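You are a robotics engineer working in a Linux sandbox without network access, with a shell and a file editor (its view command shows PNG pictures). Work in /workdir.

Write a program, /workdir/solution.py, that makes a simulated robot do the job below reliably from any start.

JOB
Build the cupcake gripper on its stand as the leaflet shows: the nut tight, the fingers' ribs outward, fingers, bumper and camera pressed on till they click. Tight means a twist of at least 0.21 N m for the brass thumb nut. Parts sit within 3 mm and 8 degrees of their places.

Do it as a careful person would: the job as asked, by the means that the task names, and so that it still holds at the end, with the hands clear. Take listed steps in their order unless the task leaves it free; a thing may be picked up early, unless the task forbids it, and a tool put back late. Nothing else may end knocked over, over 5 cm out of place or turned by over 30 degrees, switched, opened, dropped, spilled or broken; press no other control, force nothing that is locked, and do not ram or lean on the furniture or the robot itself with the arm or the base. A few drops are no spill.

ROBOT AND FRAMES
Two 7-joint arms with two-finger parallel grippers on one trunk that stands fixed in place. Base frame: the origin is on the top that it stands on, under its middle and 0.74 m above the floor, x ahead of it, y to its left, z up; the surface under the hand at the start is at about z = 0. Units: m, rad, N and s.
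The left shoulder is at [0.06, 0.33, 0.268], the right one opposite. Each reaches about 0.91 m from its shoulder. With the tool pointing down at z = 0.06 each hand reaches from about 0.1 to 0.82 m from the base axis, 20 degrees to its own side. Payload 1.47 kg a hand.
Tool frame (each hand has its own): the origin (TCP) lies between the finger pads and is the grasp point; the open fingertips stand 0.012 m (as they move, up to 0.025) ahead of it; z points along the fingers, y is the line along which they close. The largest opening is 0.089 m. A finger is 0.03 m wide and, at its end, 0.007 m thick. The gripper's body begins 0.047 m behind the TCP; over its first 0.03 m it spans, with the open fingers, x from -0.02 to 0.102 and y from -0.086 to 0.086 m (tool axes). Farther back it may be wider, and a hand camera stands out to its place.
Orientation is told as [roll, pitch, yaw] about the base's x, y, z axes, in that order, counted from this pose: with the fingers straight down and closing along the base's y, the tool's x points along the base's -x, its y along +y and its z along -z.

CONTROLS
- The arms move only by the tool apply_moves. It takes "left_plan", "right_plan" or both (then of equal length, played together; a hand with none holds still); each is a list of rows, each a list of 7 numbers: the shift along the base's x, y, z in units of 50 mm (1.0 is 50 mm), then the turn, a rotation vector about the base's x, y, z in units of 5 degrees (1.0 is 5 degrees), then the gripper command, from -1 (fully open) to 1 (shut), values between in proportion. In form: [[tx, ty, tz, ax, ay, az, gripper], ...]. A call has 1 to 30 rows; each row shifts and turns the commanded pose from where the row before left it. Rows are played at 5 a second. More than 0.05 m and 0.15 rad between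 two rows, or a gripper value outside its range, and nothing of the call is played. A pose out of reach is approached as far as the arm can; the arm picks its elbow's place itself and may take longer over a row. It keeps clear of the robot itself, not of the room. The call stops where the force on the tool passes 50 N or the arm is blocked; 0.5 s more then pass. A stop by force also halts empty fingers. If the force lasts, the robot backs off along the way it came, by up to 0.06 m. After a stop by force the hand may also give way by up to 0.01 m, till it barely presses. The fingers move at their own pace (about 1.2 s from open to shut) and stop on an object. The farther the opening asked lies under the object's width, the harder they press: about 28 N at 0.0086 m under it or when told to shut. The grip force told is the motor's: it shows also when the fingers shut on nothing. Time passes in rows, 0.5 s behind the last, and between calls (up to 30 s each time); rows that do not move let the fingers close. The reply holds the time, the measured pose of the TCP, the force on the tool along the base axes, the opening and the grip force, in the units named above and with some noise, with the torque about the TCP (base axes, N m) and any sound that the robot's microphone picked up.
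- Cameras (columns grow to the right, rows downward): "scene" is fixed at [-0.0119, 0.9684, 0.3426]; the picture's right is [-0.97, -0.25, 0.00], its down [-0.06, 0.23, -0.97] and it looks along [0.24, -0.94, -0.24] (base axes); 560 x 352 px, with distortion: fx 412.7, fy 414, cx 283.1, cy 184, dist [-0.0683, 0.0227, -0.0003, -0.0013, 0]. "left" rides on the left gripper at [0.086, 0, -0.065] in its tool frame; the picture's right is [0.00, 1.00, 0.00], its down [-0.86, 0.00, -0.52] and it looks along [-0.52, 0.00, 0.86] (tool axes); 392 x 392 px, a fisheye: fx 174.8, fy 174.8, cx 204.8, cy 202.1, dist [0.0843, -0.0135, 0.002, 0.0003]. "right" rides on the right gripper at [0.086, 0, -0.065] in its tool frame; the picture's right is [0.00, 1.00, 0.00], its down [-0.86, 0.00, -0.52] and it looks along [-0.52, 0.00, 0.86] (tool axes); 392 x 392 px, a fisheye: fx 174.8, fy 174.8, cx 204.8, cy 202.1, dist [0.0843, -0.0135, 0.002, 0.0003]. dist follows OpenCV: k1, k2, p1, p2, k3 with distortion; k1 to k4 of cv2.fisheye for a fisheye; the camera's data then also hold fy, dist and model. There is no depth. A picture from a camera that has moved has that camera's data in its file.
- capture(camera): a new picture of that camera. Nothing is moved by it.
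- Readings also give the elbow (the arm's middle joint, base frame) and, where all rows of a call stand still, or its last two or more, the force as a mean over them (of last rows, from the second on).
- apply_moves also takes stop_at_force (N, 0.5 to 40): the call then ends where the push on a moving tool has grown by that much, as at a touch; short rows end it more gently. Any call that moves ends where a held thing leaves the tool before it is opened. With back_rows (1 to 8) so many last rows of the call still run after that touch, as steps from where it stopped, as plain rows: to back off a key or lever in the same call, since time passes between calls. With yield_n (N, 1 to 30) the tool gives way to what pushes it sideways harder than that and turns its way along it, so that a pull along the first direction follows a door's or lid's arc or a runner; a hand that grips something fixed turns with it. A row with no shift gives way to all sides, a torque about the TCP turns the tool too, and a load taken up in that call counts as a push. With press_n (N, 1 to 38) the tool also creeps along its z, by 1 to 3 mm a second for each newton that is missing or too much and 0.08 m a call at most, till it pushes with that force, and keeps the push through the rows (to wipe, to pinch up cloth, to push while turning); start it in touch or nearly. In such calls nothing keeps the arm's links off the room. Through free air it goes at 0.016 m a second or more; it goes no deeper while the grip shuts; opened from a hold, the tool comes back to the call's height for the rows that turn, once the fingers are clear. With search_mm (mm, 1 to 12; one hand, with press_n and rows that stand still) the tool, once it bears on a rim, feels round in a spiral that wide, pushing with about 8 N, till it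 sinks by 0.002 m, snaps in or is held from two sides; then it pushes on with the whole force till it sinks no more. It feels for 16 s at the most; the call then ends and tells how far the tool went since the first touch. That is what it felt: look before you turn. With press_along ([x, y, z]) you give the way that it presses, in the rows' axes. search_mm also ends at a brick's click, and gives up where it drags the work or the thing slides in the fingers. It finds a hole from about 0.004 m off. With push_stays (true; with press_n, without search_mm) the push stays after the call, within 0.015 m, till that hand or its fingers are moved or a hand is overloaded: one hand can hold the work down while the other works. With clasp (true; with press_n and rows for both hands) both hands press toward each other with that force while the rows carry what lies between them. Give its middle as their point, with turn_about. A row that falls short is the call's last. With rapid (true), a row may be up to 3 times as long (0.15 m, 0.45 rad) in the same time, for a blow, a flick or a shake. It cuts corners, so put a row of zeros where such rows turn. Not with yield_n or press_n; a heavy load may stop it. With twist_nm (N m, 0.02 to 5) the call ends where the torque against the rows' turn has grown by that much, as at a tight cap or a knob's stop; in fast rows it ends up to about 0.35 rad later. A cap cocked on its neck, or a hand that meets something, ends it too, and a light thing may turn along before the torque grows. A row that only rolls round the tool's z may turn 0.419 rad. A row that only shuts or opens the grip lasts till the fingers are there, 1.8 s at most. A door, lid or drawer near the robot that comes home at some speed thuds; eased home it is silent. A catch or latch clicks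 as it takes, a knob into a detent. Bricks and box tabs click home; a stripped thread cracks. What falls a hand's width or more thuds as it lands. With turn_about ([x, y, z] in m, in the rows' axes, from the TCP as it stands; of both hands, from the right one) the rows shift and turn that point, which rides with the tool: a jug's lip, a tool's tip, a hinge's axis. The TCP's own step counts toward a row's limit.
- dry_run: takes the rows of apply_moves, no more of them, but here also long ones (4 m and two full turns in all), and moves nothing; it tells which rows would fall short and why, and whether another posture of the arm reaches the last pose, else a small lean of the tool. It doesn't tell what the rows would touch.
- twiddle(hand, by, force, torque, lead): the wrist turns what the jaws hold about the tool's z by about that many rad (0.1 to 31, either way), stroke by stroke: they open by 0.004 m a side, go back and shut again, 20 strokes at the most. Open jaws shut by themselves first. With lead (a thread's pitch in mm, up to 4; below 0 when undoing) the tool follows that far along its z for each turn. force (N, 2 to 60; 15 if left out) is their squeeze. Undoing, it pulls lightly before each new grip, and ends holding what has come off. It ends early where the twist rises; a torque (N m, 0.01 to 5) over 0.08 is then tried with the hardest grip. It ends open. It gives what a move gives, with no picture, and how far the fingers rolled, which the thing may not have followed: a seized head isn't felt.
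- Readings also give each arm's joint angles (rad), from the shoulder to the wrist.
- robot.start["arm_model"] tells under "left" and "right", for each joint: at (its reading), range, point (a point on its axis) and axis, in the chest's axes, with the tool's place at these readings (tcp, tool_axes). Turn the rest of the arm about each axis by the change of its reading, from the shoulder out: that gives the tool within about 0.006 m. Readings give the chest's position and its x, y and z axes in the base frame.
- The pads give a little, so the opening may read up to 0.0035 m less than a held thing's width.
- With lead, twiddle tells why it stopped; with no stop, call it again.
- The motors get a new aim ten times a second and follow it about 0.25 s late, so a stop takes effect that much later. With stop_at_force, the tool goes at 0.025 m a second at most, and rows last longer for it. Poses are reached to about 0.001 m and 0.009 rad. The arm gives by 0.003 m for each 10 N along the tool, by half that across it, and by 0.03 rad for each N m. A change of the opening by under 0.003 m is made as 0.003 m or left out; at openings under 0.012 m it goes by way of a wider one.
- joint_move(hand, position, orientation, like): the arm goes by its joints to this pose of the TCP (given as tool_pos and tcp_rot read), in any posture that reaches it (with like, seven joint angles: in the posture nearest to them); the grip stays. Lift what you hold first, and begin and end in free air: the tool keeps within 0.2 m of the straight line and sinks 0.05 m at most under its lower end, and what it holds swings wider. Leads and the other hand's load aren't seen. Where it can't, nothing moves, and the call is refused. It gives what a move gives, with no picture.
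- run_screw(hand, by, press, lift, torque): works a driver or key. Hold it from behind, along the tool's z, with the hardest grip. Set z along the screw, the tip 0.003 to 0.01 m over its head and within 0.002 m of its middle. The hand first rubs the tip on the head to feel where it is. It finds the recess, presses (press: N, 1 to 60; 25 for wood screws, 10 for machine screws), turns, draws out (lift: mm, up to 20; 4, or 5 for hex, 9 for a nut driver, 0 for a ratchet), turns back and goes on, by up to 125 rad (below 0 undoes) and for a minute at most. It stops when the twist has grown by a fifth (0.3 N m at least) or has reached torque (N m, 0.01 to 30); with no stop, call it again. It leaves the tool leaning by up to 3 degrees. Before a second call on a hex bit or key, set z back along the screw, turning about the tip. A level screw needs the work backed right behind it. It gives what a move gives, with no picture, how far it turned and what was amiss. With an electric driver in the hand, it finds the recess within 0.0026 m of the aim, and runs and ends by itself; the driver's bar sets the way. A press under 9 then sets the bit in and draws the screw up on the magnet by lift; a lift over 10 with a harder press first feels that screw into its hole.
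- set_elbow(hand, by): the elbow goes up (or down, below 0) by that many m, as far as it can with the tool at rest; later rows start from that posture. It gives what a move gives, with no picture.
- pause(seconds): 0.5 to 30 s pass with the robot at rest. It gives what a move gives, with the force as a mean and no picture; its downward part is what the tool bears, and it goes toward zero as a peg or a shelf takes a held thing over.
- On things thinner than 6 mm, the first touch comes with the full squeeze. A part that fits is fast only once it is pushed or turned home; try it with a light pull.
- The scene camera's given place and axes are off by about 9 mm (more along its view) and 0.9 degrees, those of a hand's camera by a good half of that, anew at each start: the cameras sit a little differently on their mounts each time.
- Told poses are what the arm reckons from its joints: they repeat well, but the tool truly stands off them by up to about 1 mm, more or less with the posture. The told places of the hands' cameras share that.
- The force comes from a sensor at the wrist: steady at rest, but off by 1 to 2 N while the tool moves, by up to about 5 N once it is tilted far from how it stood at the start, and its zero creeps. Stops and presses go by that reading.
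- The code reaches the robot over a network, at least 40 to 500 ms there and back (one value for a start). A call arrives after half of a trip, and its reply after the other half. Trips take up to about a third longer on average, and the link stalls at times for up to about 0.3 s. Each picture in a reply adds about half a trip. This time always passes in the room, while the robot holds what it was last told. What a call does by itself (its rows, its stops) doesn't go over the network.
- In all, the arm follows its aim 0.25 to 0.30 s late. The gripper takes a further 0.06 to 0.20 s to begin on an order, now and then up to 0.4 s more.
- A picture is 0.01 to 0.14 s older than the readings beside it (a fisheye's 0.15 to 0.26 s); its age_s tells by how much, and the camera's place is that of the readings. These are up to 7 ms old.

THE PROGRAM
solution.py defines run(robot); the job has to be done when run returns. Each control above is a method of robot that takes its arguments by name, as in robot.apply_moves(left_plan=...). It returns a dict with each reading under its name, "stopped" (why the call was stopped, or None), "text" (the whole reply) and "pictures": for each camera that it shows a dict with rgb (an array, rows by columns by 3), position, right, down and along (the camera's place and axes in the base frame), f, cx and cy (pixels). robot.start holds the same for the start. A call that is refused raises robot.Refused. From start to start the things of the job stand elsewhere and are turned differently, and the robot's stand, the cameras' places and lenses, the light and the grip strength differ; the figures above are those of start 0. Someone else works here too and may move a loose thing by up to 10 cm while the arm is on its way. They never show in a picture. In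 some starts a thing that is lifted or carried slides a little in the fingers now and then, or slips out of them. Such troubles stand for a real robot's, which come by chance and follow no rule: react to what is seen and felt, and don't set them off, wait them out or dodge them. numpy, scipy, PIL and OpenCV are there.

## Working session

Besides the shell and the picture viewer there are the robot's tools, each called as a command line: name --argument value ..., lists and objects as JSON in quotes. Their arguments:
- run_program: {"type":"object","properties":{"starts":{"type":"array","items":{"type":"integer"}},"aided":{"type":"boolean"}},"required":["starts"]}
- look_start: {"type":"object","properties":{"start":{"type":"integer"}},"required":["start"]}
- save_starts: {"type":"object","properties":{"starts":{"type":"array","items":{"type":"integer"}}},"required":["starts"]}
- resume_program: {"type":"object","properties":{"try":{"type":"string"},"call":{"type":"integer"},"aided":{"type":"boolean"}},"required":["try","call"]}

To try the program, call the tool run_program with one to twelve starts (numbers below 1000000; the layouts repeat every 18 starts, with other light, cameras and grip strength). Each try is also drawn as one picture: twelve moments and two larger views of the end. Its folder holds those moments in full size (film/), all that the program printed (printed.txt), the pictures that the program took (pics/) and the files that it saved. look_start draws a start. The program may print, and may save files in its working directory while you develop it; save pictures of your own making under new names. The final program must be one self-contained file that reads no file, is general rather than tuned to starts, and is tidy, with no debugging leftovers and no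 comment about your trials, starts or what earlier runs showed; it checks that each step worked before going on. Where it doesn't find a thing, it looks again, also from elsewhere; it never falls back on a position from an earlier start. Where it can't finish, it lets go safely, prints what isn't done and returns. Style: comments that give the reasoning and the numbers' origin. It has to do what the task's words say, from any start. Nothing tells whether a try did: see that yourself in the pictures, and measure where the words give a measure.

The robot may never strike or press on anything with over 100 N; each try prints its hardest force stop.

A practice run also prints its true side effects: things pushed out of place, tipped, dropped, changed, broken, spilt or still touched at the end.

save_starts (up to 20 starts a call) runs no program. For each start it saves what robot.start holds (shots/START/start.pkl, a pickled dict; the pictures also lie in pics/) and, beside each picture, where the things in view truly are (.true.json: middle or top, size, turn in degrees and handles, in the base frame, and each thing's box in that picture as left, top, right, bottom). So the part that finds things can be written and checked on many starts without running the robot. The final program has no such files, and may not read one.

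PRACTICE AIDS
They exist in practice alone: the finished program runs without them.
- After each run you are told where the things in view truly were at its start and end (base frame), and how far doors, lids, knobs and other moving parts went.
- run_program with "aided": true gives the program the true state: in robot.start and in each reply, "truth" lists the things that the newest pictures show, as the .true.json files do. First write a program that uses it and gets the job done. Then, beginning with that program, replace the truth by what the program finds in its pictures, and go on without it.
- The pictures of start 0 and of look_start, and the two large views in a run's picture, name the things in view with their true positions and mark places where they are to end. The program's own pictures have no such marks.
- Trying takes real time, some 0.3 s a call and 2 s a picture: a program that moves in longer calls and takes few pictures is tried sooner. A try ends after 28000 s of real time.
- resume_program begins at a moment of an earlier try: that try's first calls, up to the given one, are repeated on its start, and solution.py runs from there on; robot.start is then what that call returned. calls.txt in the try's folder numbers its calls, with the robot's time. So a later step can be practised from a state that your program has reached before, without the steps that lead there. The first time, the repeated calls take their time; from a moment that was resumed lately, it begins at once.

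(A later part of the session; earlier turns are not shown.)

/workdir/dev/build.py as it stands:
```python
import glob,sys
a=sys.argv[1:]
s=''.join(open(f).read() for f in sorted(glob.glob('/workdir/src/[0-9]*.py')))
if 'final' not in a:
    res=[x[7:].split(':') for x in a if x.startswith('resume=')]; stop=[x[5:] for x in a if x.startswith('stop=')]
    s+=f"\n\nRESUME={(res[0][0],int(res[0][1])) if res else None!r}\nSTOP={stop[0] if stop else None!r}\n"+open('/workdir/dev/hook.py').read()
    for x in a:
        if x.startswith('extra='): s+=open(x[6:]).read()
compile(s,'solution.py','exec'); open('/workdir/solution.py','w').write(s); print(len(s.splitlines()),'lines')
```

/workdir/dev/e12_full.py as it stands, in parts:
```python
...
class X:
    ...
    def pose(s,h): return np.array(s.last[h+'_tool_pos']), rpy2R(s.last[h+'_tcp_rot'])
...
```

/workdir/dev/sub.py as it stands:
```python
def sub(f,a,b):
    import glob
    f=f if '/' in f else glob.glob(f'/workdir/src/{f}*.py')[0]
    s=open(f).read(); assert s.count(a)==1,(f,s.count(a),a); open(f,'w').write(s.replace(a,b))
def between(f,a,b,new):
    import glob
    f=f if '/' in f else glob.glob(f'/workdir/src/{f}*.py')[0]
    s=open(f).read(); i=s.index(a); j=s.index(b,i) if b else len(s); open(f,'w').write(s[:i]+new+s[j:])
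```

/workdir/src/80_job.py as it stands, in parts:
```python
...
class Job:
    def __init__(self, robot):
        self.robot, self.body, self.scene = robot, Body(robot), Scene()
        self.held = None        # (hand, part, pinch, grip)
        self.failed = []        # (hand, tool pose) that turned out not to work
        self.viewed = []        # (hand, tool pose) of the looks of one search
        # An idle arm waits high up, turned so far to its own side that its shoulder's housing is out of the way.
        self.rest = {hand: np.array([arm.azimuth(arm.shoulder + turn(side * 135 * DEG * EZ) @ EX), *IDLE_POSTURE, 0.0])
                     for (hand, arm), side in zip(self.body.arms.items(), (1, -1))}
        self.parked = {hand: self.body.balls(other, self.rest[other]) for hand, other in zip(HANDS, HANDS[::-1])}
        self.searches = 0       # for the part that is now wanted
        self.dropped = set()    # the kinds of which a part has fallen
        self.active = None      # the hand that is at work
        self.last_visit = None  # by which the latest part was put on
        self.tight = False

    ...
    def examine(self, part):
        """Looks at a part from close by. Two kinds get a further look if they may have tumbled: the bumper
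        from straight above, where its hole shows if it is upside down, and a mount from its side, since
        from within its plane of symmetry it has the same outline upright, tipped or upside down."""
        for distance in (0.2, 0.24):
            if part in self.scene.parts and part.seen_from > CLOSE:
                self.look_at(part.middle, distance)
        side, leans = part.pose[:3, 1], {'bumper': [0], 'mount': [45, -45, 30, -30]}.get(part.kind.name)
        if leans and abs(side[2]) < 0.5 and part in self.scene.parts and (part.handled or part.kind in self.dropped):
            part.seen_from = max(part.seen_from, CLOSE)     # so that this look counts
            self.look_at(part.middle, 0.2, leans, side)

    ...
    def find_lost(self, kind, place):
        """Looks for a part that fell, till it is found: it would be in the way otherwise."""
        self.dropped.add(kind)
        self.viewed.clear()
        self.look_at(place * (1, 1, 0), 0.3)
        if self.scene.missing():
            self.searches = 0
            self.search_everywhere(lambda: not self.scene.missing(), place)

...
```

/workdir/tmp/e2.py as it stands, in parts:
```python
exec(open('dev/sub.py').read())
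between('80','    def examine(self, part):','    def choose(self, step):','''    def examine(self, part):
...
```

run_program --starts '[87,88,89,90,91,92,93,94,95,96]' --aided true

```text
start 87: the program crashed; ended at 244 s after 111 calls; force stops 0; side effects: none; picture: runs/044_start87/film.png
truly, at the start (base frame, m): orange cross hub middle [0.288, 0.044, 0.008], turned 176.0 degrees; white finger mount middle [0.1, -0.198, 0.019], turned -172.0 degrees; white finger mount middle [0.138, 0.207, 0.019], turned 90.0 degrees; white finger mount middle [0.045, 0.141, 0.019], turned -59.0 degrees; white finger mount middle [0.019, -0.183, 0.019], turned -98.0 degrees; red clamp disc middle [0.71, -0.155, 0.005], turned -146.0 degrees; brass thumb nut middle [0.226, -0.184, 0.008], turned -118.0 degrees; green palm bumper middle [0.549, -0.393, 0.009], turned 172.0 degrees; black camera middle [0.581, -0.217, 0.012], turned 129.0 degrees; blue finger middle [0.607, -0.508, 0.011], turned -86.0 degrees; blue finger middle [0.518, -0.231, 0.011], turned 41.0 degrees; blue finger middle [0.782, -0.242, 0.011], turned 21.0 degrees; blue finger middle [0.405, -0.537, 0.011], turned -167.0 degrees; cupcake gripper leaflet middle [0.571, 0.072, 0.133], turned -45.0 degrees; parts board middle [0.173, -0.032, 0.008], turned -45.0 degrees
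truly, at the end (base frame, m): orange cross hub middle [0.403, -0.135, 0.074], turned 135.0 degrees; white finger mount middle [0.177, -0.009, 0.027], turned 99.0 degrees; white finger mount middle [0.138, 0.207, 0.019], turned 90.0 degrees; white finger mount middle [0.045, 0.141, 0.019], turned -59.0 degrees; white finger mount middle [0.019, -0.183, 0.019], turned -98.0 degrees; red clamp disc middle [0.71, -0.155, 0.005], turned -146.0 degrees; brass thumb nut middle [0.226, -0.184, 0.008], turned -118.0 degrees; green palm bumper middle [0.549, -0.393, 0.009], turned 172.0 degrees; black camera middle [0.581, -0.217, 0.012], turned 129.0 degrees; blue finger middle [0.607, -0.508, 0.011], turned -86.0 degrees; blue finger middle [0.518, -0.231, 0.011], turned 41.0 degrees; blue finger middle [0.782, -0.242, 0.011], turned 21.0 degrees; blue finger middle [0.405, -0.537, 0.011], turned -167.0 degrees; scrap tray middle [-0.332, 0.672, 0.015], turned -45.0 degrees
^^^^^^^^^^^^^^^^^^^^^^^^^^^^^^^^^^^^^^^^^^^^^^^^^^^^^^^^^^^^^^^^^^^^^^^^^^^^^^^^^^^^^^^^^^^^^^^^^^^^^^^^^^^^^^^^^^^^^^^^^^^^^^^^^^^^^^^^^^^^^^^^^^^^^^^^^^^^^^^^^^^^^^^^^^
_pickle.PicklingError: Can't pickle <class '<run_path>.Kind'>: import of module '<run_path>' failed

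[109] calls 109 pics 21 cpu 20
Traceback (most recent call last):
  File "solution.py", line 2483, in run
    print('calls',_N[0],'pics',len(_LOG),'cpu %.0f'%(time.process_time()-_T0)); pickle.dump(dict(log=_LOG,states=_STATES,end=_state(_J[0])),open('dev.pkl','wb'))
                                                                                                                             ~~~~~~^^^^^^^
  File "solution.py", line 2405, in _state
    return pickle.loads(pickle.dumps(dict(stand=s.stand and s.stand.pose,leaflet=s.leaflet and s.leaflet.pose,board=s.board and s.board.pose,seen=s.seen,bare=s.bare,votes=s.votes,
                        ~~~~~~~~~~~~^^^^^^^^^^^^^^^^^^^^^^^^^^^^^^^^^^^^^^^^^^^^^^^^^^^^^^^^^^^^^^^^^^^^^^^^^^^^^^^^^^^^^^^^^^^^^^^^^^^^^^^^^^^^^^^^^^^^^^^^^^^^^^^^^^^^^^^^^^^^^^^
_pickle.PicklingError: Can't pickle <class '<run_path>.Kind'>: import of module '<run_path>' failed

start 88: the program crashed; ended at 226 s after 124 calls; force stops 0; side effects: none; picture: runs/044_start88/film.png
truly, at the start (base frame, m): orange cross hub middle [0.447, 0.127, 0.008], turned -170.0 degrees; white finger mount middle [0.188, 0.138, 0.019], turned -18.0 degrees; white finger mount middle [0.138, 0.016, 0.019], turned 88.0 degrees; white finger mount middle [0.337, 0.22, 0.019], turned -100.0 degrees; white finger mount middle [0.186, -0.247, 0.019], turned -95.0 degrees; red clamp disc middle [0.245, -0.433, 0.005], turned 115.0 degrees; brass thumb nut middle [0.434, -0.335, 0.008], turned -132.0 degrees; green palm bumper middle [0.165, -0.341, 0.009], turned 14.0 degrees; black camera middle [0.302, -0.287, 0.012], turned -103.0 degrees; blue finger middle [0.367, -0.473, 0.011], turned 89.0 degrees; blue finger middle [0.441,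 -0.188, 0.011], turned -11.0 degrees; blue finger middle [0.156, -0.138, 0.011], turned -174.0 degrees; blue finger middle [0.356, -0.358, 0.011], turned 8.0 degrees; cupcake gripper leaflet middle [0.59, -0.182, 0.133], turned -90.0 degrees; parts board middle [0.25, 0.055, 0.008], turned -90.0 degrees
truly, at the end (base frame, m): orange cross hub middle [0.34, -0.18, 0.074], turned 180.0 degrees; white finger mount middle [0.188, 0.138, 0.019], turned -18.0 degrees; white finger mount middle [0.176, -0.4, 0.012], turned -139.0 degrees; white finger mount middle [0.337, 0.22, 0.019], turned -100.0 degrees; white finger mount middle [0.339, -0.222, 0.087], turned -90.0 degrees; red clamp disc middle [0.245, -0.433, 0.005], turned 115.0 degrees; brass thumb nut middle [0.434, -0.335, 0.008], turned -132.0 degrees; green palm bumper middle [0.165, -0.341, 0.009], turned 14.0 degrees; black camera middle [0.302, -0.287, 0.012], turned -103.0 degrees; blue finger middle [0.367, -0.473, 0.011], turned 89.0 degrees; blue finger middle [0.441, -0.188, 0.011], turned -11.0 degrees; blue finger middle [0.156, -0.138, 0.011], turned -174.0 degrees; blue finger middle [0.356, -0.358, 0.011], turned 8.0 degrees
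^^^^^^^^^^^^^^^^^^^^^^^^^^^^^^^^^^^^^^^^^^^^^^^^^^^^^^^^^^^^^^^^^^^^^^^^^^^^^^^^^^^^^^^^^^^^^^^^^^^^^^^^^^^^^^^^^^^^^^^^^^^^^^^^^^^^^^^^^^^^^^^^^^^^^^^^^^^^^^^^^^^^^^^^^^
_pickle.PicklingError: Can't pickle <class '<run_path>.Kind'>: import of module '<run_path>' failed

[124] calls 124 pics 22 cpu 19
Traceback (most recent call last):
  File "solution.py", line 2483, in run
    print('calls',_N[0],'pics',len(_LOG),'cpu %.0f'%(time.process_time()-_T0)); pickle.dump(dict(log=_LOG,states=_STATES,end=_state(_J[0])),open('dev.pkl','wb'))
                                                                                                                             ~~~~~~^^^^^^^
  File "solution.py", line 2405, in _state
    return pickle.loads(pickle.dumps(dict(stand=s.stand and s.stand.pose,leaflet=s.leaflet and s.leaflet.pose,board=s.board and s.board.pose,seen=s.seen,bare=s.bare,votes=s.votes,
                        ~~~~~~~~~~~~^^^^^^^^^^^^^^^^^^^^^^^^^^^^^^^^^^^^^^^^^^^^^^^^^^^^^^^^^^^^^^^^^^^^^^^^^^^^^^^^^^^^^^^^^^^^^^^^^^^^^^^^^^^^^^^^^^^^^^^^^^^^^^^^^^^^^^^^^^^^^^^
_pickle.PicklingError: Can't pickle <class '<run_path>.Kind'>: import of module '<run_path>' failed

start 89: the program crashed; ended at 165 s after 90 calls; force stops 0; side effects: none; picture: runs/044_start89/film.png
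truly, at the start (base frame, m): orange cross hub middle [0.346, 0.283, 0.008], turned -117.0 degrees; white finger mount middle [0.075, 0.142, 0.019], turned -25.0 degrees; white finger mount middle [0.344, 0.423, 0.019], turned 31.0 degrees; white finger mount middle [0.138, 0.185, 0.019], turned 93.0 degrees; white finger mount middle [0.103, 0.433, 0.019], turned 29.0 degrees; red clamp disc middle [0.355, -0.122, 0.005], turned -151.0 degrees; brass thumb nut middle [0.229, 0.002, 0.008], turned -169.0 degrees; green palm bumper middle [0.2, -0.061, 0.009], turned 157.0 degrees; black camera middle [0.016, -0.122, 0.012], turned -158.0 degrees; blue finger middle [0.262, -0.212, 0.011], turned 63.0 degrees; blue finger middle [0.123, -0.054, 0.011], turned -56.0 degrees; blue finger middle [0.418, 0.032, 0.011], turned -1.0 degrees; blue finger middle [0.301, -0.021, 0.011], turned -18.0 degrees; cupcake gripper leaflet middle [0.559, 0.12, 0.133], turned -90.0 degrees; parts board middle [0.2, 0.355, 0.008], turned -90.0 degrees
truly, at the end (base frame, m): orange cross hub middle [0.29, 0.121, 0.074], turned -90.0 degrees; white finger mount middle [0.051, 0.153, 0.019], turned -32.0 degrees; white finger mount middle [0.344, 0.423, 0.019], turned 31.0 degrees; white finger mount middle [0.079, 0.1, 0.012], turned -16.0 degrees; red clamp disc middle [0.355, -0.122, 0.005], turned -151.0 degrees; brass thumb nut middle [0.229, 0.002, 0.008], turned -169.0 degrees; green palm bumper middle [0.2, -0.061, 0.009], turned 157.0 degrees; black camera middle [0.016, -0.122, 0.012], turned -158.0 degrees; blue finger middle [0.262, -0.212, 0.011], turned 63.0 degrees; blue finger middle [0.123, -0.054, 0.011], turned -56.0 degrees; blue finger middle [0.418, 0.032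, 0.011], turned -1.0 degrees; blue finger middle [0.301, -0.021, 0.011], turned -18.0 degrees
^^^^^^^^^^^^^^^^^^^^^^^^^^^^^^^^^^^^^^^^^^^^^^^^^^^^^^^^^^^^^^^^^^^^^^^^^^^^^^^^^^^^^^^^^^^^^^^^^^^^^^^^^^^^^^^^^^^^^^^^^^^^^^^^^^^^^^^^^^^^^^^^^^^^^^^^^^^^^^^^^^^^^^^^^^^^
_pickle.PicklingError: Can't pickle <class '<run_path>.Kind'>: import of module '<run_path>' failed

[90] calls 90 pics 21 cpu 20
Traceback (most recent call last):
  File "solution.py", line 2483, in run
    print('calls',_N[0],'pics',len(_LOG),'cpu %.0f'%(time.process_time()-_T0)); pickle.dump(dict(log=_LOG,states=_STATES,end=_state(_J[0])),open('dev.pkl','wb'))
                                                                                                                             ~~~~~~^^^^^^^
  File "solution.py", line 2405, in _state
    return pickle.loads(pickle.dumps(dict(stand=s.stand and s.stand.pose,leaflet=s.leaflet and s.leaflet.pose,board=s.board and s.board.pose,seen=s.seen,bare=s.bare,votes=s.votes,
                        ~~~~~~~~~~~~^^^^^^^^^^^^^^^^^^^^^^^^^^^^^^^^^^^^^^^^^^^^^^^^^^^^^^^^^^^^^^^^^^^^^^^^^^^^^^^^^^^^^^^^^^^^^^^^^^^^^^^^^^^^^^^^^^^^^^^^^^^^^^^^^^^^^^^^^^^^^^^
_pickle.PicklingError: Can't pickle <class '<run_path>.Kind'>: import of module '<run_path>' failed

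start 90: the program crashed; ended at 167 s after 90 calls; force stops 0; side effects: none; picture: runs/044_start90/film.png
truly, at the start (base frame, m): orange cross hub middle [0.393, 0.222, 0.008], turned 82.0 degrees; white finger mount middle [0.118, 0.465, 0.019], turned -123.0 degrees; white finger mount middle [0.351, 0.345, 0.019], turned 111.0 degrees; white finger mount middle [0.454, 0.088, 0.019], turned 90.0 degrees; white finger mount middle [0.196, 0.14, 0.019], turned 57.0 degrees; red clamp disc middle [0.116, -0.035, 0.005], turned -21.0 degrees; brass thumb nut middle [0.506, -0.17, 0.008], turned 98.0 degrees; green palm bumper middle [0.423, -0.167, 0.009], turned 175.0 degrees; black camera middle [0.429, -0.019, 0.012], turned -115.0 degrees; blue finger middle [0.129, 0.041, 0.011], turned -88.0 degrees; blue finger middle [0.351, -0.359, 0.011], turned 60.0 degrees; blue finger middle [0.33, -0.051, 0.011], turned -160.0 degrees; blue finger middle [0.216, -0.102, 0.011], turned 107.0 degrees; cupcake gripper leaflet middle [0.608, 0.083, 0.133], turned -90.0 degrees; parts board middle [0.25, 0.305, 0.008], turned -90.0 degrees
truly, at the end (base frame, m): orange cross hub middle [0.34, 0.07, 0.074], turned 90.0 degrees; white finger mount middle [0.118, 0.465, 0.019], turned -123.0 degrees; white finger mount middle [0.351, 0.345, 0.019], turned 111.0 degrees; white finger mount middle [0.275, 0.357, 0.034], turned -37.0 degrees; white finger mount middle [0.196, 0.14, 0.019], turned 57.0 degrees; red clamp disc middle [0.116, -0.035, 0.005], turned -21.0 degrees; brass thumb nut middle [0.506, -0.17, 0.008], turned 98.0 degrees; green palm bumper middle [0.423, -0.167, 0.009], turned 175.0 degrees; black camera middle [0.429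, -0.019, 0.012], turned -115.0 degrees; blue finger middle [0.129, 0.041, 0.011], turned -88.0 degrees; blue finger middle [0.351, -0.359, 0.011], turned 60.0 degrees; blue finger middle [0.33, -0.051, 0.011], turned -160.0 degrees; blue finger middle [0.216, -0.102, 0.011], turned 107.0 degrees
^^^^^^^^^^^^^^^^^^^^^^^^^^^^^^^^^^^^^^^^^^^^^^^^^^^^^^^^^^^^^^^^^^^^^^^^^^^^^^^^^^^^^^^^^^^^^^^^^^^^^^^^^^^^^^^^^^^^^^^^^^^^^^^^^^^^^^^^^^^^^^^^^^^^^^^^^^^^^^^^^^^^^^^^^^^^
_pickle.PicklingError: Can't pickle <class '<run_path>.Kind'>: import of module '<run_path>' failed

[90] calls 90 pics 19 cpu 16
Traceback (most recent call last):
  File "solution.py", line 2483, in run
    print('calls',_N[0],'pics',len(_LOG),'cpu %.0f'%(time.process_time()-_T0)); pickle.dump(dict(log=_LOG,states=_STATES,end=_state(_J[0])),open('dev.pkl','wb'))
                                                                                                                             ~~~~~~^^^^^^^
  File "solution.py", line 2405, in _state
    return pickle.loads(pickle.dumps(dict(stand=s.stand and s.stand.pose,leaflet=s.leaflet and s.leaflet.pose,board=s.board and s.board.pose,seen=s.seen,bare=s.bare,votes=s.votes,
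                        ~~~~~~~~~~~~^^^^^^^^^^^^^^^^^^^^^^^^^^^^^^^^^^^^^^^^^^^^^^^^^^^^^^^^^^^^^^^^^^^^^^^^^^^^^^^^^^^^^^^^^^^^^^^^^^^^^^^^^^^^^^^^^^^^^^^^^^^^^^^^^^^^^^^^^^^^^^^
_pickle.PicklingError: Can't pickle <class '<run_path>.Kind'>: import of module '<run_path>' failed

start 91: the program crashed; ended at 200 s after 94 calls; force stops 0; side effects: none; picture: runs/044_start91/film.png
truly, at the start (base frame, m): orange cross hub middle [0.39, 0.084, 0.008], turned 6.0 degrees; white finger mount middle [0.297, 0.208, 0.02], turned 164.0 degrees; white finger mount middle [0.111, 0.196, 0.019], turned -23.0 degrees; white finger mount middle [0.138, 0.065, 0.019], turned -90.0 degrees; white finger mount middle [0.341, -0.189, 0.019], turned 126.0 degrees; red clamp disc middle [0.183, -0.14, 0.005], turned 10.0 degrees; brass thumb nut middle [0.278, -0.353, 0.008], turned -50.0 degrees; green palm bumper middle [0.363, -0.363, 0.009], turned 161.0 degrees; black camera middle [0.479, -0.053, 0.012], turned 155.0 degrees; blue finger middle [0.221, -0.002, 0.011], turned 57.0 degrees; blue finger middle [0.331, -0.255, 0.011], turned 74.0 degrees; blue finger middle [0.209, -0.489, 0.011], turned -79.0 degrees; blue finger middle [0.429, -0.388, 0.011], turned 157.0 degrees; cupcake gripper leaflet middle [0.603, -0.077, 0.133], turned -91.0 degrees; parts board middle [0.25, 0.155, 0.008], turned -90.0 degrees
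truly, at the end (base frame, m): orange cross hub middle [0.34, -0.08, 0.074], turned 1.0 degrees; white finger mount middle [0.297, 0.208, 0.02], turned 164.0 degrees; white finger mount middle [0.111, 0.196, 0.019], turned -23.0 degrees; white finger mount middle [0.138, 0.065, 0.019], turned -90.0 degrees; white finger mount middle [0.237, 0.089, 0.034], turned 96.0 degrees; red clamp disc middle [0.183, -0.14, 0.005], turned 10.0 degrees; brass thumb nut middle [0.278, -0.353, 0.008], turned -50.0 degrees; green palm bumper middle [0.363, -0.363, 0.009], turned 161.0 degrees; black camera middle [0.479, -0.053, 0.012], turned 155.0 degrees; blue finger middle [0.221, -0.002, 0.011], turned 57.0 degrees; blue finger middle [0.331, -0.255, 0.011], turned 74.0 degrees; blue finger middle [0.209, -0.489, 0.011], turned -79.0 degrees; blue finger middle [0.429, -0.388, 0.011], turned 157.0 degrees
^^^^^^^^^^^^^^^^^^^^^^^^^^^^^^^^^^^^^^^^^^^^^^^^^^^^^^^^^^^^^^^^^^^^^^^^^^^^^^^^^^^^^^^^^^^^^^^^^^^^^^^^^^^^^^^^^^^^^^^^^^^^^^^^^^^^^^^^^^^^^^^^^^^^^^^^^^^^^^^^^^^^^^^^^^^^
_pickle.PicklingError: Can't pickle <class '<run_path>.Kind'>: import of module '<run_path>' failed

[94] calls 94 pics 19 cpu 15
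Traceback (most recent call last):
  File "solution.py", line 2483, in run
    print('calls',_N[0],'pics',len(_LOG),'cpu %.0f'%(time.process_time()-_T0)); pickle.dump(dict(log=_LOG,states=_STATES,end=_state(_J[0])),open('dev.pkl','wb'))
                                                                                                                             ~~~~~~^^^^^^^
  File "solution.py", line 2405, in _state
    return pickle.loads(pickle.dumps(dict(stand=s.stand and s.stand.pose,leaflet=s.leaflet and s.leaflet.pose,board=s.board and s.board.pose,seen=s.seen,bare=s.bare,votes=s.votes,
                        ~~~~~~~~~~~~^^^^^^^^^^^^^^^^^^^^^^^^^^^^^^^^^^^^^^^^^^^^^^^^^^^^^^^^^^^^^^^^^^^^^^^^^^^^^^^^^^^^^^^^^^^^^^^^^^^^^^^^^^^^^^^^^^^^^^^^^^^^^^^^^^^^^^^^^^^^^^^
_pickle.PicklingError: Can't pickle <class '<run_path>.Kind'>: import of module '<run_path>' failed

start 92: the program crashed; ended at 191 s after 88 calls; force stops 0; side effects: none; picture: runs/044_start92/film.png
truly, at the start (base frame, m): orange cross hub middle [0.431, 0.274, 0.008], turned 175.0 degrees; white finger mount middle [0.167, 0.207, 0.019], turned 114.0 degrees; white finger mount middle [0.143, 0.018, 0.019], turned 32.0 degrees; white finger mount middle [0.361, -0.123, 0.019], turned -173.0 degrees; white finger mount middle [0.396, 0.146, 0.019], turned 39.0 degrees; red clamp disc middle [0.273, -0.138, 0.005], turned 85.0 degrees; brass thumb nut middle [0.418, -0.353, 0.008], turned 144.0 degrees; green palm bumper middle [0.371, -0.174, 0.009], turned -104.0 degrees; black camera middle [0.396, -0.47, 0.012], turned -48.0 degrees; blue finger middle [0.186, -0.277, 0.011], turned 52.0 degrees; blue finger middle [0.365, -0.257, 0.011], turned -151.0 degrees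; blue finger middle [0.458, -0.02, 0.011], turned -20.0 degrees; blue finger middle [0.125, -0.159, 0.011], turned 117.0 degrees; cupcake gripper leaflet middle [0.607, -0.035, 0.133], turned -91.0 degrees; parts board middle [0.25, 0.205, 0.008], turned -90.0 degrees
truly, at the end (base frame, m): orange cross hub middle [0.34, -0.03, 0.074], turned 180.0 degrees; white finger mount middle [0.167, 0.207, 0.019], turned 114.0 degrees; white finger mount middle [0.143, 0.018, 0.019], turned 32.0 degrees; white finger mount middle [0.266, 0.198, 0.034], turned 130.0 degrees; white finger mount middle [0.396, 0.146, 0.019], turned 39.0 degrees; red clamp disc middle [0.273, -0.138, 0.005], turned 85.0 degrees; brass thumb nut middle [0.418, -0.353, 0.008], turned 144.0 degrees; green palm bumper middle [0.371, -0.174, 0.009], turned -104.0 degrees; black camera middle [0.396, -0.47, 0.012], turned -48.0 degrees; blue finger middle [0.186, -0.277, 0.011], turned 52.0 degrees; blue finger middle [0.365, -0.257, 0.011], turned -151.0 degrees; blue finger middle [0.458, -0.02, 0.011], turned -20.0 degrees; blue finger middle [0.125, -0.159, 0.011], turned 117.0 degrees
^^^^^^^^^^^^^^^^^^^^^^^^^^^^^^^^^^^^^^^^^^^^^^^^^^^^^^^^^^^^^^^^^^^^^^^^^^^^^^^^^^^^^^^^^^^^^^^^^^^^^^^^^^^^^^^^^^^^^^^^^^^^^^^^^^^^^^^^^^^^^^^^^^^^^^^^^^^^^^^^^^^^^^^^^^^^
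_pickle.PicklingError: Can't pickle <class '<run_path>.Kind'>: import of module '<run_path>' failed

[88] calls 88 pics 20 cpu 17
Traceback (most recent call last):
  File "solution.py", line 2483, in run
    print('calls',_N[0],'pics',len(_LOG),'cpu %.0f'%(time.process_time()-_T0)); pickle.dump(dict(log=_LOG,states=_STATES,end=_state(_J[0])),open('dev.pkl','wb'))
                                                                                                                             ~~~~~~^^^^^^^
  File "solution.py", line 2405, in _state
    return pickle.loads(pickle.dumps(dict(stand=s.stand and s.stand.pose,leaflet=s.leaflet and s.leaflet.pose,board=s.board and s.board.pose,seen=s.seen,bare=s.bare,votes=s.votes,
                        ~~~~~~~~~~~~^^^^^^^^^^^^^^^^^^^^^^^^^^^^^^^^^^^^^^^^^^^^^^^^^^^^^^^^^^^^^^^^^^^^^^^^^^^^^^^^^^^^^^^^^^^^^^^^^^^^^^^^^^^^^^^^^^^^^^^^^^^^^^^^^^^^^^^^^^^^^^^
_pickle.PicklingError: Can't pickle <class '<run_path>.Kind'>: import of module '<run_path>' failed

start 93: the program crashed; ended at 163 s after 82 calls; force stops 0; side effects: none; picture: runs/044_start93/film.png
truly, at the start (base frame, m): orange cross hub middle [0.407, 0.241, 0.008], turned 105.0 degrees; white finger mount middle [0.266, 0.167, 0.019], turned 22.0 degrees; white finger mount middle [0.41, 0.389, 0.019], turned -117.0 degrees; white finger mount middle [0.104, 0.133, 0.019], turned -178.0 degrees; white finger mount middle [0.18, 0.076, 0.019], turned -159.0 degrees; red clamp disc middle [0.248, -0.075, 0.005], turned 20.0 degrees; brass thumb nut middle [0.424, -0.03, 0.008], turned 177.0 degrees; green palm bumper middle [0.123, -0.016, 0.009], turned 80.0 degrees; black camera middle [0.224, 0.014, 0.012], turned -171.0 degrees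; blue finger middle [0.212, -0.158, 0.011], turned 64.0 degrees; blue finger middle [0.436, -0.142, 0.011], turned -111.0 degrees; blue finger middle [0.458, 0.069, 0.011], turned -42.0 degrees; blue finger middle [0.34, -0.078, 0.011], turned -179.0 degrees; cupcake gripper leaflet middle [0.609, 0.07, 0.133], turned -90.0 degrees; parts board middle [0.25, 0.305, 0.008], turned -90.0 degrees
truly, at the end (base frame, m): orange cross hub middle [0.34, 0.071, 0.074], turned 90.0 degrees; white finger mount middle [0.532, -0.288, 0.012], turned -140.0 degrees; white finger mount middle [0.41, 0.389, 0.019], turned -117.0 degrees; white finger mount middle [0.104, 0.133, 0.019], turned -178.0 degrees; white finger mount middle [0.18, 0.076, 0.019], turned -159.0 degrees; red clamp disc middle [0.248, -0.075, 0.005], turned 20.0 degrees; brass thumb nut middle [0.424, -0.03, 0.008], turned 177.0 degrees; green palm bumper middle [0.123, -0.016, 0.009], turned 80.0 degrees; black camera middle [0.224, 0.014, 0.012], turned -171.0 degrees; blue finger middle [0.212, -0.158, 0.011], turned 64.0 degrees; blue finger middle [0.436, -0.142, 0.011], turned -111.0 degrees; blue finger middle [0.458, 0.069, 0.011], turned -42.0 degrees; blue finger middle [0.34, -0.078, 0.011], turned -179.0 degrees
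^^^^^^^^^^^^^^^^^^^^^^^^^^^^^^^^^^^^^^^^^^^^^^^^^^^^^^^^^^^^^^^^^^^^^^^^^^^^^^^^^^^^^^^^^^^^^^^^^^^^^^^^^^^^^^^^^^^^^^^^^^^^^^^^^^^^^^^^^^^^^^^^^^^^^^^^^^^^^^^^^^^^^^^^^^^^
_pickle.PicklingError: Can't pickle <class '<run_path>.Kind'>: import of module '<run_path>' failed

[82] calls 82 pics 19 cpu 16
Traceback (most recent call last):
  File "solution.py", line 2483, in run
    print('calls',_N[0],'pics',len(_LOG),'cpu %.0f'%(time.process_time()-_T0)); pickle.dump(dict(log=_LOG,states=_STATES,end=_state(_J[0])),open('dev.pkl','wb'))
                                                                                                                             ~~~~~~^^^^^^^
  File "solution.py", line 2405, in _state
    return pickle.loads(pickle.dumps(dict(stand=s.stand and s.stand.pose,leaflet=s.leaflet and s.leaflet.pose,board=s.board and s.board.pose,seen=s.seen,bare=s.bare,votes=s.votes,
                        ~~~~~~~~~~~~^^^^^^^^^^^^^^^^^^^^^^^^^^^^^^^^^^^^^^^^^^^^^^^^^^^^^^^^^^^^^^^^^^^^^^^^^^^^^^^^^^^^^^^^^^^^^^^^^^^^^^^^^^^^^^^^^^^^^^^^^^^^^^^^^^^^^^^^^^^^^^^
_pickle.PicklingError: Can't pickle <class '<run_path>.Kind'>: import of module '<run_path>' failed

start 94: the program crashed; ended at 163 s after 91 calls; force stops 0; side effects: none; picture: runs/044_start94/film.png
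truly, at the start (base frame, m): orange cross hub middle [0.401, 0.194, 0.008], turned -44.0 degrees; white finger mount middle [0.172, 0.146, 0.019], turned -104.0 degrees; white finger mount middle [0.125, -0.099, 0.019], turned -177.0 degrees; white finger mount middle [0.25, -0.139, 0.019], turned 116.0 degrees; white finger mount middle [0.439, -0.051, 0.019], turned 137.0 degrees; red clamp disc middle [0.23, -0.235, 0.005], turned 85.0 degrees; brass thumb nut middle [0.299, -0.232, 0.008], turned 50.0 degrees; green palm bumper middle [0.513, -0.436, 0.009], turned -125.0 degrees; black camera middle [0.377, -0.362, 0.012], turned 138.0 degrees; blue finger middle [0.21, -0.379, 0.011], turned 107.0 degrees; blue finger middle [0.474, -0.326, 0.011], turned 35.0 degrees; blue finger middle [0.212, -0.475, 0.011], turned -153.0 degrees; blue finger middle [0.416, -0.474, 0.011], turned -86.0 degrees; cupcake gripper leaflet middle [0.609, -0.049, 0.133], turned -92.0 degrees; parts board middle [0.25, 0.155, 0.008], turned -90.0 degrees
truly, at the end (base frame, m): orange cross hub middle [0.34, -0.079, 0.074], turned -90.0 degrees; white finger mount middle [0.172, 0.146, 0.019], turned -104.0 degrees; white finger mount middle [0.125, -0.099, 0.019], turned -177.0 degrees; white finger mount middle [0.377, 0.473, 0.012], turned -111.0 degrees; white finger mount middle [0.464, -0.114, 0.019], turned 136.0 degrees; red clamp disc middle [0.23, -0.235, 0.005], turned 85.0 degrees; brass thumb nut middle [0.299, -0.232, 0.008], turned 50.0 degrees; green palm bumper middle [0.513, -0.436, 0.009], turned -125.0 degrees; black camera middle [0.377, -0.362, 0.012], turned 138.0 degrees; blue finger middle [0.21, -0.379, 0.011], turned 107.0 degrees; blue finger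 middle [0.474, -0.326, 0.011], turned 35.0 degrees; blue finger middle [0.212, -0.475, 0.011], turned -153.0 degrees; blue finger middle [0.416, -0.474, 0.011], turned -86.0 degrees
^^^^^^^^^^^^^^^^^^^^^^^^^^^^^^^^^^^^^^^^^^^^^^^^^^^^^^^^^^^^^^^^^^^^^^^^^^^^^^^^^^^^^^^^^^^^^^^^^^^^^^^^^^^^^^^^^^^^^^^^^^^^^^^^^^^^^^^^^^^^^^^^^^^^^^^^^^^^^^^^^^^^^^^^^^^^
_pickle.PicklingError: Can't pickle <class '<run_path>.Kind'>: import of module '<run_path>' failed

[91] calls 91 pics 21 cpu 19
Traceback (most recent call last):
  File "solution.py", line 2483, in run
    print('calls',_N[0],'pics',len(_LOG),'cpu %.0f'%(time.process_time()-_T0)); pickle.dump(dict(log=_LOG,states=_STATES,end=_state(_J[0])),open('dev.pkl','wb'))
                                                                                                                             ~~~~~~^^^^^^^
  File "solution.py", line 2405, in _state
    return pickle.loads(pickle.dumps(dict(stand=s.stand and s.stand.pose,leaflet=s.leaflet and s.leaflet.pose,board=s.board and s.board.pose,seen=s.seen,bare=s.bare,votes=s.votes,
                        ~~~~~~~~~~~~^^^^^^^^^^^^^^^^^^^^^^^^^^^^^^^^^^^^^^^^^^^^^^^^^^^^^^^^^^^^^^^^^^^^^^^^^^^^^^^^^^^^^^^^^^^^^^^^^^^^^^^^^^^^^^^^^^^^^^^^^^^^^^^^^^^^^^^^^^^^^^^
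_pickle.PicklingError: Can't pickle <class '<run_path>.Kind'>: import of module '<run_path>' failed

start 95: the program crashed; ended at 179 s after 98 calls; force stops 0; side effects: none; picture: runs/044_start95/film.png
truly, at the start (base frame, m): orange cross hub middle [0.391, 0.173, 0.008], turned -110.0 degrees; white finger mount middle [0.195, 0.255, 0.019], turned 90.0 degrees; white finger mount middle [0.379, 0.344, 0.019], turned -176.0 degrees; white finger mount middle [0.279, 0.402, 0.019], turned 118.0 degrees; white finger mount middle [0.432, -0.152, 0.019], turned -23.0 degrees; red clamp disc middle [0.292, -0.162, 0.005], turned -158.0 degrees; brass thumb nut middle [0.174, -0.251, 0.008], turned -18.0 degrees; green palm bumper middle [0.267, -0.293, 0.009], turned -175.0 degrees; black camera middle [0.256, -0.386, 0.012], turned -140.0 degrees; blue finger middle [0.089, -0.14, 0.011], turned 44.0 degrees; blue finger middle [0.4, -0.34, 0.011], turned -90.0 degrees; blue finger middle [0.177, -0.05, 0.011], turned -43.0 degrees; blue finger middle [0.412, -0.443, 0.011], turned -103.0 degrees; cupcake gripper leaflet middle [0.599, -0.034, 0.133], turned -89.0 degrees; parts board middle [0.25, 0.205, 0.008], turned -90.0 degrees
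truly, at the end (base frame, m): orange cross hub middle [0.34, -0.03, 0.074], turned -90.0 degrees; white finger mount middle [0.195, 0.255, 0.019], turned 90.0 degrees; white finger mount middle [0.379, 0.344, 0.019], turned -176.0 degrees; white finger mount middle [0.279, 0.402, 0.019], turned 118.0 degrees; white finger mount middle [0.418, 0.298, 0.012], turned -90.0 degrees; red clamp disc middle [0.292, -0.162, 0.005], turned -158.0 degrees; brass thumb nut middle [0.174, -0.251, 0.008], turned -18.0 degrees; green palm bumper middle [0.267, -0.293, 0.009], turned -175.0 degrees; black camera middle [0.256, -0.386, 0.012], turned -140.0 degrees; blue finger middle [0.089, -0.14, 0.011], turned 44.0 degrees; blue finger middle [0.4, -0.34, 0.011], turned -90.0 degrees; blue finger middle [0.177, -0.05, 0.011], turned -43.0 degrees; blue finger middle [0.412, -0.443, 0.011], turned -103.0 degrees
^^^^^^^^^^^^^^^^^^^^^^^^^^^^^^^^^^^^^^^^^^^^^^^^^^^^^^^^^^^^^^^^^^^^^^^^^^^^^^^^^^^^^^^^^^^^^^^^^^^^^^^^^^^^^^^^^^^^^^^^^^^^^^^^^^^^^^^^^^^^^^^^^^^^^^^^^^^^^^^^^^^^^^^^^^^^
_pickle.PicklingError: Can't pickle <class '<run_path>.Kind'>: import of module '<run_path>' failed

[98] calls 98 pics 20 cpu 17
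Traceback (most recent call last):
  File "solution.py", line 2483, in run
    print('calls',_N[0],'pics',len(_LOG),'cpu %.0f'%(time.process_time()-_T0)); pickle.dump(dict(log=_LOG,states=_STATES,end=_state(_J[0])),open('dev.pkl','wb'))
                                                                                                                             ~~~~~~^^^^^^^
  File "solution.py", line 2405, in _state
    return pickle.loads(pickle.dumps(dict(stand=s.stand and s.stand.pose,leaflet=s.leaflet and s.leaflet.pose,board=s.board and s.board.pose,seen=s.seen,bare=s.bare,votes=s.votes,
                        ~~~~~~~~~~~~^^^^^^^^^^^^^^^^^^^^^^^^^^^^^^^^^^^^^^^^^^^^^^^^^^^^^^^^^^^^^^^^^^^^^^^^^^^^^^^^^^^^^^^^^^^^^^^^^^^^^^^^^^^^^^^^^^^^^^^^^^^^^^^^^^^^^^^^^^^^^^^
_pickle.PicklingError: Can't pickle <class '<run_path>.Kind'>: import of module '<run_path>' failed

start 96: the program crashed; ended at 179 s after 94 calls; force stops 0; side effects: none; picture: runs/044_start96/film.png
truly, at the start (base frame, m): orange cross hub middle [0.317, 0.178, 0.008], turned 91.0 degrees; white finger mount middle [0.382, 0.295, 0.019], turned -121.0 degrees; white finger mount middle [0.201, -0.044, 0.019], turned -112.0 degrees; white finger mount middle [0.191, -0.276, 0.019], turned -40.0 degrees; white finger mount middle [0.089, 0.055, 0.019], turned 19.0 degrees; red clamp disc middle [0.292, -0.296, 0.005], turned 0.0 degrees; brass thumb nut middle [0.27, -0.194, 0.008], turned -84.0 degrees; green palm bumper middle [0.396, 0.01, 0.009], turned 50.0 degrees; black camera middle [0.163, -0.334, 0.012], turned -5.0 degrees; blue finger middle [0.294, 0.01, 0.011], turned 92.0 degrees; blue finger middle [0.084, -0.079, 0.011], turned 140.0 degrees; blue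 finger middle [0.396, -0.286, 0.011], turned -67.0 degrees; blue finger middle [0.386, -0.398, 0.011], turned -134.0 degrees; cupcake gripper leaflet middle [0.559, -0.08, 0.133], turned -90.0 degrees
truly, at the end (base frame, m): orange cross hub middle [0.29, -0.08, 0.074], turned 90.0 degrees; white finger mount middle [0.382, 0.295, 0.019], turned -121.0 degrees; white finger mount middle [0.334, -0.263, 0.016], turned -113.0 degrees; white finger mount middle [0.191, -0.276, 0.019], turned -40.0 degrees; white finger mount middle [0.089, 0.055, 0.019], turned 19.0 degrees; red clamp disc middle [0.291, -0.296, 0.005], turned 0.0 degrees; brass thumb nut middle [0.27, -0.194, 0.008], turned -84.0 degrees; green palm bumper middle [0.396, 0.01, 0.009], turned 50.0 degrees; black camera middle [0.163, -0.334, 0.012], turned -5.0 degrees; blue finger middle [0.294, 0.01, 0.011], turned 92.0 degrees; blue finger middle [0.084, -0.079, 0.011], turned 140.0 degrees; blue finger middle [0.396, -0.286, 0.011], turned -67.0 degrees; blue finger middle [0.386, -0.398, 0.011], turned -134.0 degrees
^^^^^^^^^^^^^^^^^^^^^^^^^^^^^^^^^^^^^^^^^^^^^^^^^^^^^^^^^^^^^^^^^^^^^^^^^^^^^^^^^^^^^^^^^^^^^^^^^^^^^^^^^^^^^^^^^^^^^^^^^^^^^^^^^^^^^^^^^^^^^^^^^^^^^^^^^^^^^^^^^^^^^^^^^^^^
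_pickle.PicklingError: Can't pickle <class '<run_path>.Kind'>: import of module '<run_path>' failed

[94] calls 94 pics 20 cpu 19
Traceback (most recent call last):
  File "solution.py", line 2483, in run
    print('calls',_N[0],'pics',len(_LOG),'cpu %.0f'%(time.process_time()-_T0)); pickle.dump(dict(log=_LOG,states=_STATES,end=_state(_J[0])),open('dev.pkl','wb'))
                                                                                                                             ~~~~~~^^^^^^^
  File "solution.py", line 2405, in _state
    return pickle.loads(pickle.dumps(dict(stand=s.stand and s.stand.pose,leaflet=s.leaflet and s.leaflet.pose,board=s.board and s.board.pose,seen=s.seen,bare=s.bare,votes=s.votes,
                        ~~~~~~~~~~~~^^^^^^^^^^^^^^^^^^^^^^^^^^^^^^^^^^^^^^^^^^^^^^^^^^^^^^^^^^^^^^^^^^^^^^^^^^^^^^^^^^^^^^^^^^^^^^^^^^^^^^^^^^^^^^^^^^^^^^^^^^^^^^^^^^^^^^^^^^^^^^^
_pickle.PicklingError: Can't pickle <class '<run_path>.Kind'>: import of module '<run_path>' failed
```

```bash
cd /workdir; export OMP_NUM_THREADS=1; cat > tmp/e3.py <<'E'
exec(open('dev/sub.py').read())
sub('80',"self.dropped.add(kind)","self.dropped.add(kind.name)")
sub('80',"# the kinds of which a part has fallen","# the names of the kinds of which a part has fallen")
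sub('80',"""        side, leans = part.pose[:3, 1], {'bumper': [0], 'mount': [45, -45, 30, -30]}.get(part.kind.name)
        if leans and abs(side[2]) < 0.5 and part in self.scene.parts and (part.handled or part.kind in self.dropped):
""","""        name, side = part.kind.name, part.pose[:3, 1]
        leans = {'bumper': [0], 'mount': [45, -45, 30, -30]}.get(name)
        if leans and abs(side[2]) < 0.5 and part in self.scene.parts and (part.handled or name in self.dropped):
""")
E
python3 tmp/e3.py; python3 dev/build.py stop=disc extra=tmp/x_mount.py
```

```text
2524 lines
```

run_program --starts '[87,88]' --aided true

```text
start 87: the program ran to its end; ended at 1612 s after 678 calls; force stops 0; side effects: none; picture: runs/045_start87/film.png
truly, at the start (base frame, m): orange cross hub middle [0.288, 0.044, 0.008], turned 176.0 degrees; white finger mount middle [0.1, -0.198, 0.019], turned -172.0 degrees; white finger mount middle [0.138, 0.207, 0.019], turned 90.0 degrees; white finger mount middle [0.045, 0.141, 0.019], turned -59.0 degrees; white finger mount middle [0.019, -0.183, 0.019], turned -98.0 degrees; red clamp disc middle [0.71, -0.155, 0.005], turned -146.0 degrees; brass thumb nut middle [0.226, -0.184, 0.008], turned -118.0 degrees; green palm bumper middle [0.549, -0.393, 0.009], turned 172.0 degrees; black camera middle [0.581, -0.217, 0.012], turned 129.0 degrees; blue finger middle [0.607, -0.508, 0.011], turned -86.0 degrees; blue finger middle [0.518, -0.231, 0.011], turned 41.0 degrees; blue finger middle [0.782, -0.242, 0.011], turned 21.0 degrees; blue finger middle [0.405, -0.537, 0.011], turned -167.0 degrees; cupcake gripper leaflet middle [0.571, 0.072, 0.133], turned -45.0 degrees; parts board middle [0.173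, -0.032, 0.008], turned -45.0 degrees
truly, at the end (base frame, m): orange cross hub middle [0.404, -0.134, 0.074], turned 135.0 degrees; white finger mount middle [0.434, -0.105, 0.087], turned 45.0 degrees; white finger mount middle [0.375, -0.105, 0.087], turned 136.0 degrees; white finger mount middle [0.434, -0.164, 0.087], turned -45.0 degrees; white finger mount middle [0.374, -0.164, 0.087], turned -135.0 degrees; red clamp disc middle [0.71, -0.155, 0.005], turned -146.0 degrees; brass thumb nut middle [0.226, -0.184, 0.008], turned -118.0 degrees; green palm bumper middle [0.549, -0.393, 0.009], turned 172.0 degrees; black camera middle [0.581, -0.217, 0.012], turned 129.0 degrees; blue finger middle [0.607, -0.508, 0.011], turned -86.0 degrees; blue finger middle [0.518, -0.231, 0.011], turned 41.0 degrees; blue finger middle [0.782, -0.242, 0.011], turned 21.0 degrees; blue finger middle [0.405, -0.537, 0.011], turned -167.0 degrees; scrap tray middle [-0.332, 0.672, 0.015], turned -45.0 degrees
[77] Trying again: the left arm stopped on its way: it fell short.
[80] Trying again: the left arm stopped on its way: it fell short.
[100] Trying again: FORCED mount tumble [284.0, -579.0, 12.0] tilt 90.
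[143] Trying again: FORCED mount tumble [357.0, -236.0, 16.0] tilt 141.
[177] Trying again: FORCED mount tumble [262.0, -433.0, 12.0] tilt 90.
[226] Trying again: FORCED mount board [154.0, -2.0, 34.0] tilt 0.
[391] Trying again: the mount is not where it was.
[420] Trying again: FORCED mount tumble [304.0, -307.0, 20.0] tilt 142.
[449] Trying again: the mount is not where it was.
[494] Trying again: the mount is not where it was.
[591] Trying again: the jaws shut to 0.0 mm on the mount.
[669] Not finished, since dev stop. Left to do: fit 1 x disc, fit 1 x nut, fit 1 x bumper, fit 4 x finger, fit 1 x camera, tighten the nut.
[675] calls 675 pics 103 cpu 318

start 88: the program ran to its end; ended at 885 s after 479 calls; force stops 0; side effects: none; picture: runs/045_start88/film.png
truly, at the start (base frame, m): orange cross hub middle [0.447, 0.127, 0.008], turned -170.0 degrees; white finger mount middle [0.188, 0.138, 0.019], turned -18.0 degrees; white finger mount middle [0.138, 0.016, 0.019], turned 88.0 degrees; white finger mount middle [0.337, 0.22, 0.019], turned -100.0 degrees; white finger mount middle [0.186, -0.247, 0.019], turned -95.0 degrees; red clamp disc middle [0.245, -0.433, 0.005], turned 115.0 degrees; brass thumb nut middle [0.434, -0.335, 0.008], turned -132.0 degrees; green palm bumper middle [0.165, -0.341, 0.009], turned 14.0 degrees; black camera middle [0.302, -0.287, 0.012], turned -103.0 degrees; blue finger middle [0.367, -0.473, 0.011], turned 89.0 degrees; blue finger middle [0.441, -0.188, 0.011], turned -11.0 degrees; blue finger middle [0.156, -0.138, 0.011], turned -174.0 degrees; blue finger middle [0.356, -0.358, 0.011], turned 8.0 degrees; cupcake gripper leaflet middle [0.59, -0.182, 0.133], turned -90.0 degrees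; parts board middle [0.25, 0.055, 0.008], turned -90.0 degrees
truly, at the end (base frame, m): orange cross hub middle [0.34, -0.18, 0.074], turned -179.0 degrees; white finger mount middle [0.381, -0.179, 0.087], turned 0.0 degrees; white finger mount middle [0.298, -0.18, 0.087], turned -180.0 degrees; white finger mount middle [0.339, -0.138, 0.087], turned 91.0 degrees; white finger mount middle [0.34, -0.221, 0.087], turned -89.0 degrees; red clamp disc middle [0.245, -0.433, 0.005], turned 115.0 degrees; brass thumb nut middle [0.434, -0.335, 0.008], turned -132.0 degrees; green palm bumper middle [0.165, -0.341, 0.009], turned 14.0 degrees; black camera middle [0.302, -0.287, 0.012], turned -103.0 degrees; blue finger middle [0.367, -0.473, 0.011], turned 89.0 degrees; blue finger middle [0.441, -0.188, 0.011], turned -11.0 degrees; blue finger middle [0.156, -0.138, 0.011], turned -174.0 degrees; blue finger middle [0.356, -0.358, 0.011], turned 8.0 degrees
[116] Trying again: the jaws shut to 0.0 mm on the mount.
[132] Trying again: FORCED mount tumble [678.0, 70.0, 12.0] tilt 90.
[233] Trying again: FORCED mount tumble [500.0, 256.0, 12.0] tilt 90.
[263] Trying again: FORCED mount board [344.0, 69.0, 12.0] tilt 90.
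[318] Trying again: FORCED mount tumble [322.0, 28.0, 13.0] tilt 62.
[333] Trying again: the mount is not where it was.
[340] Trying again: the mount is not where it was.
[350] Trying again: the mount is not where it was.
[393] Trying again: FORCED mount tumble [257.0, 223.0, 12.0] tilt 90.
[473] Not finished, since dev stop. Left to do: fit 1 x disc, fit 1 x nut, fit 1 x bumper, fit 4 x finger, fit 1 x camera, tighten the nut.
[478] calls 478 pics 73 cpu 70
```

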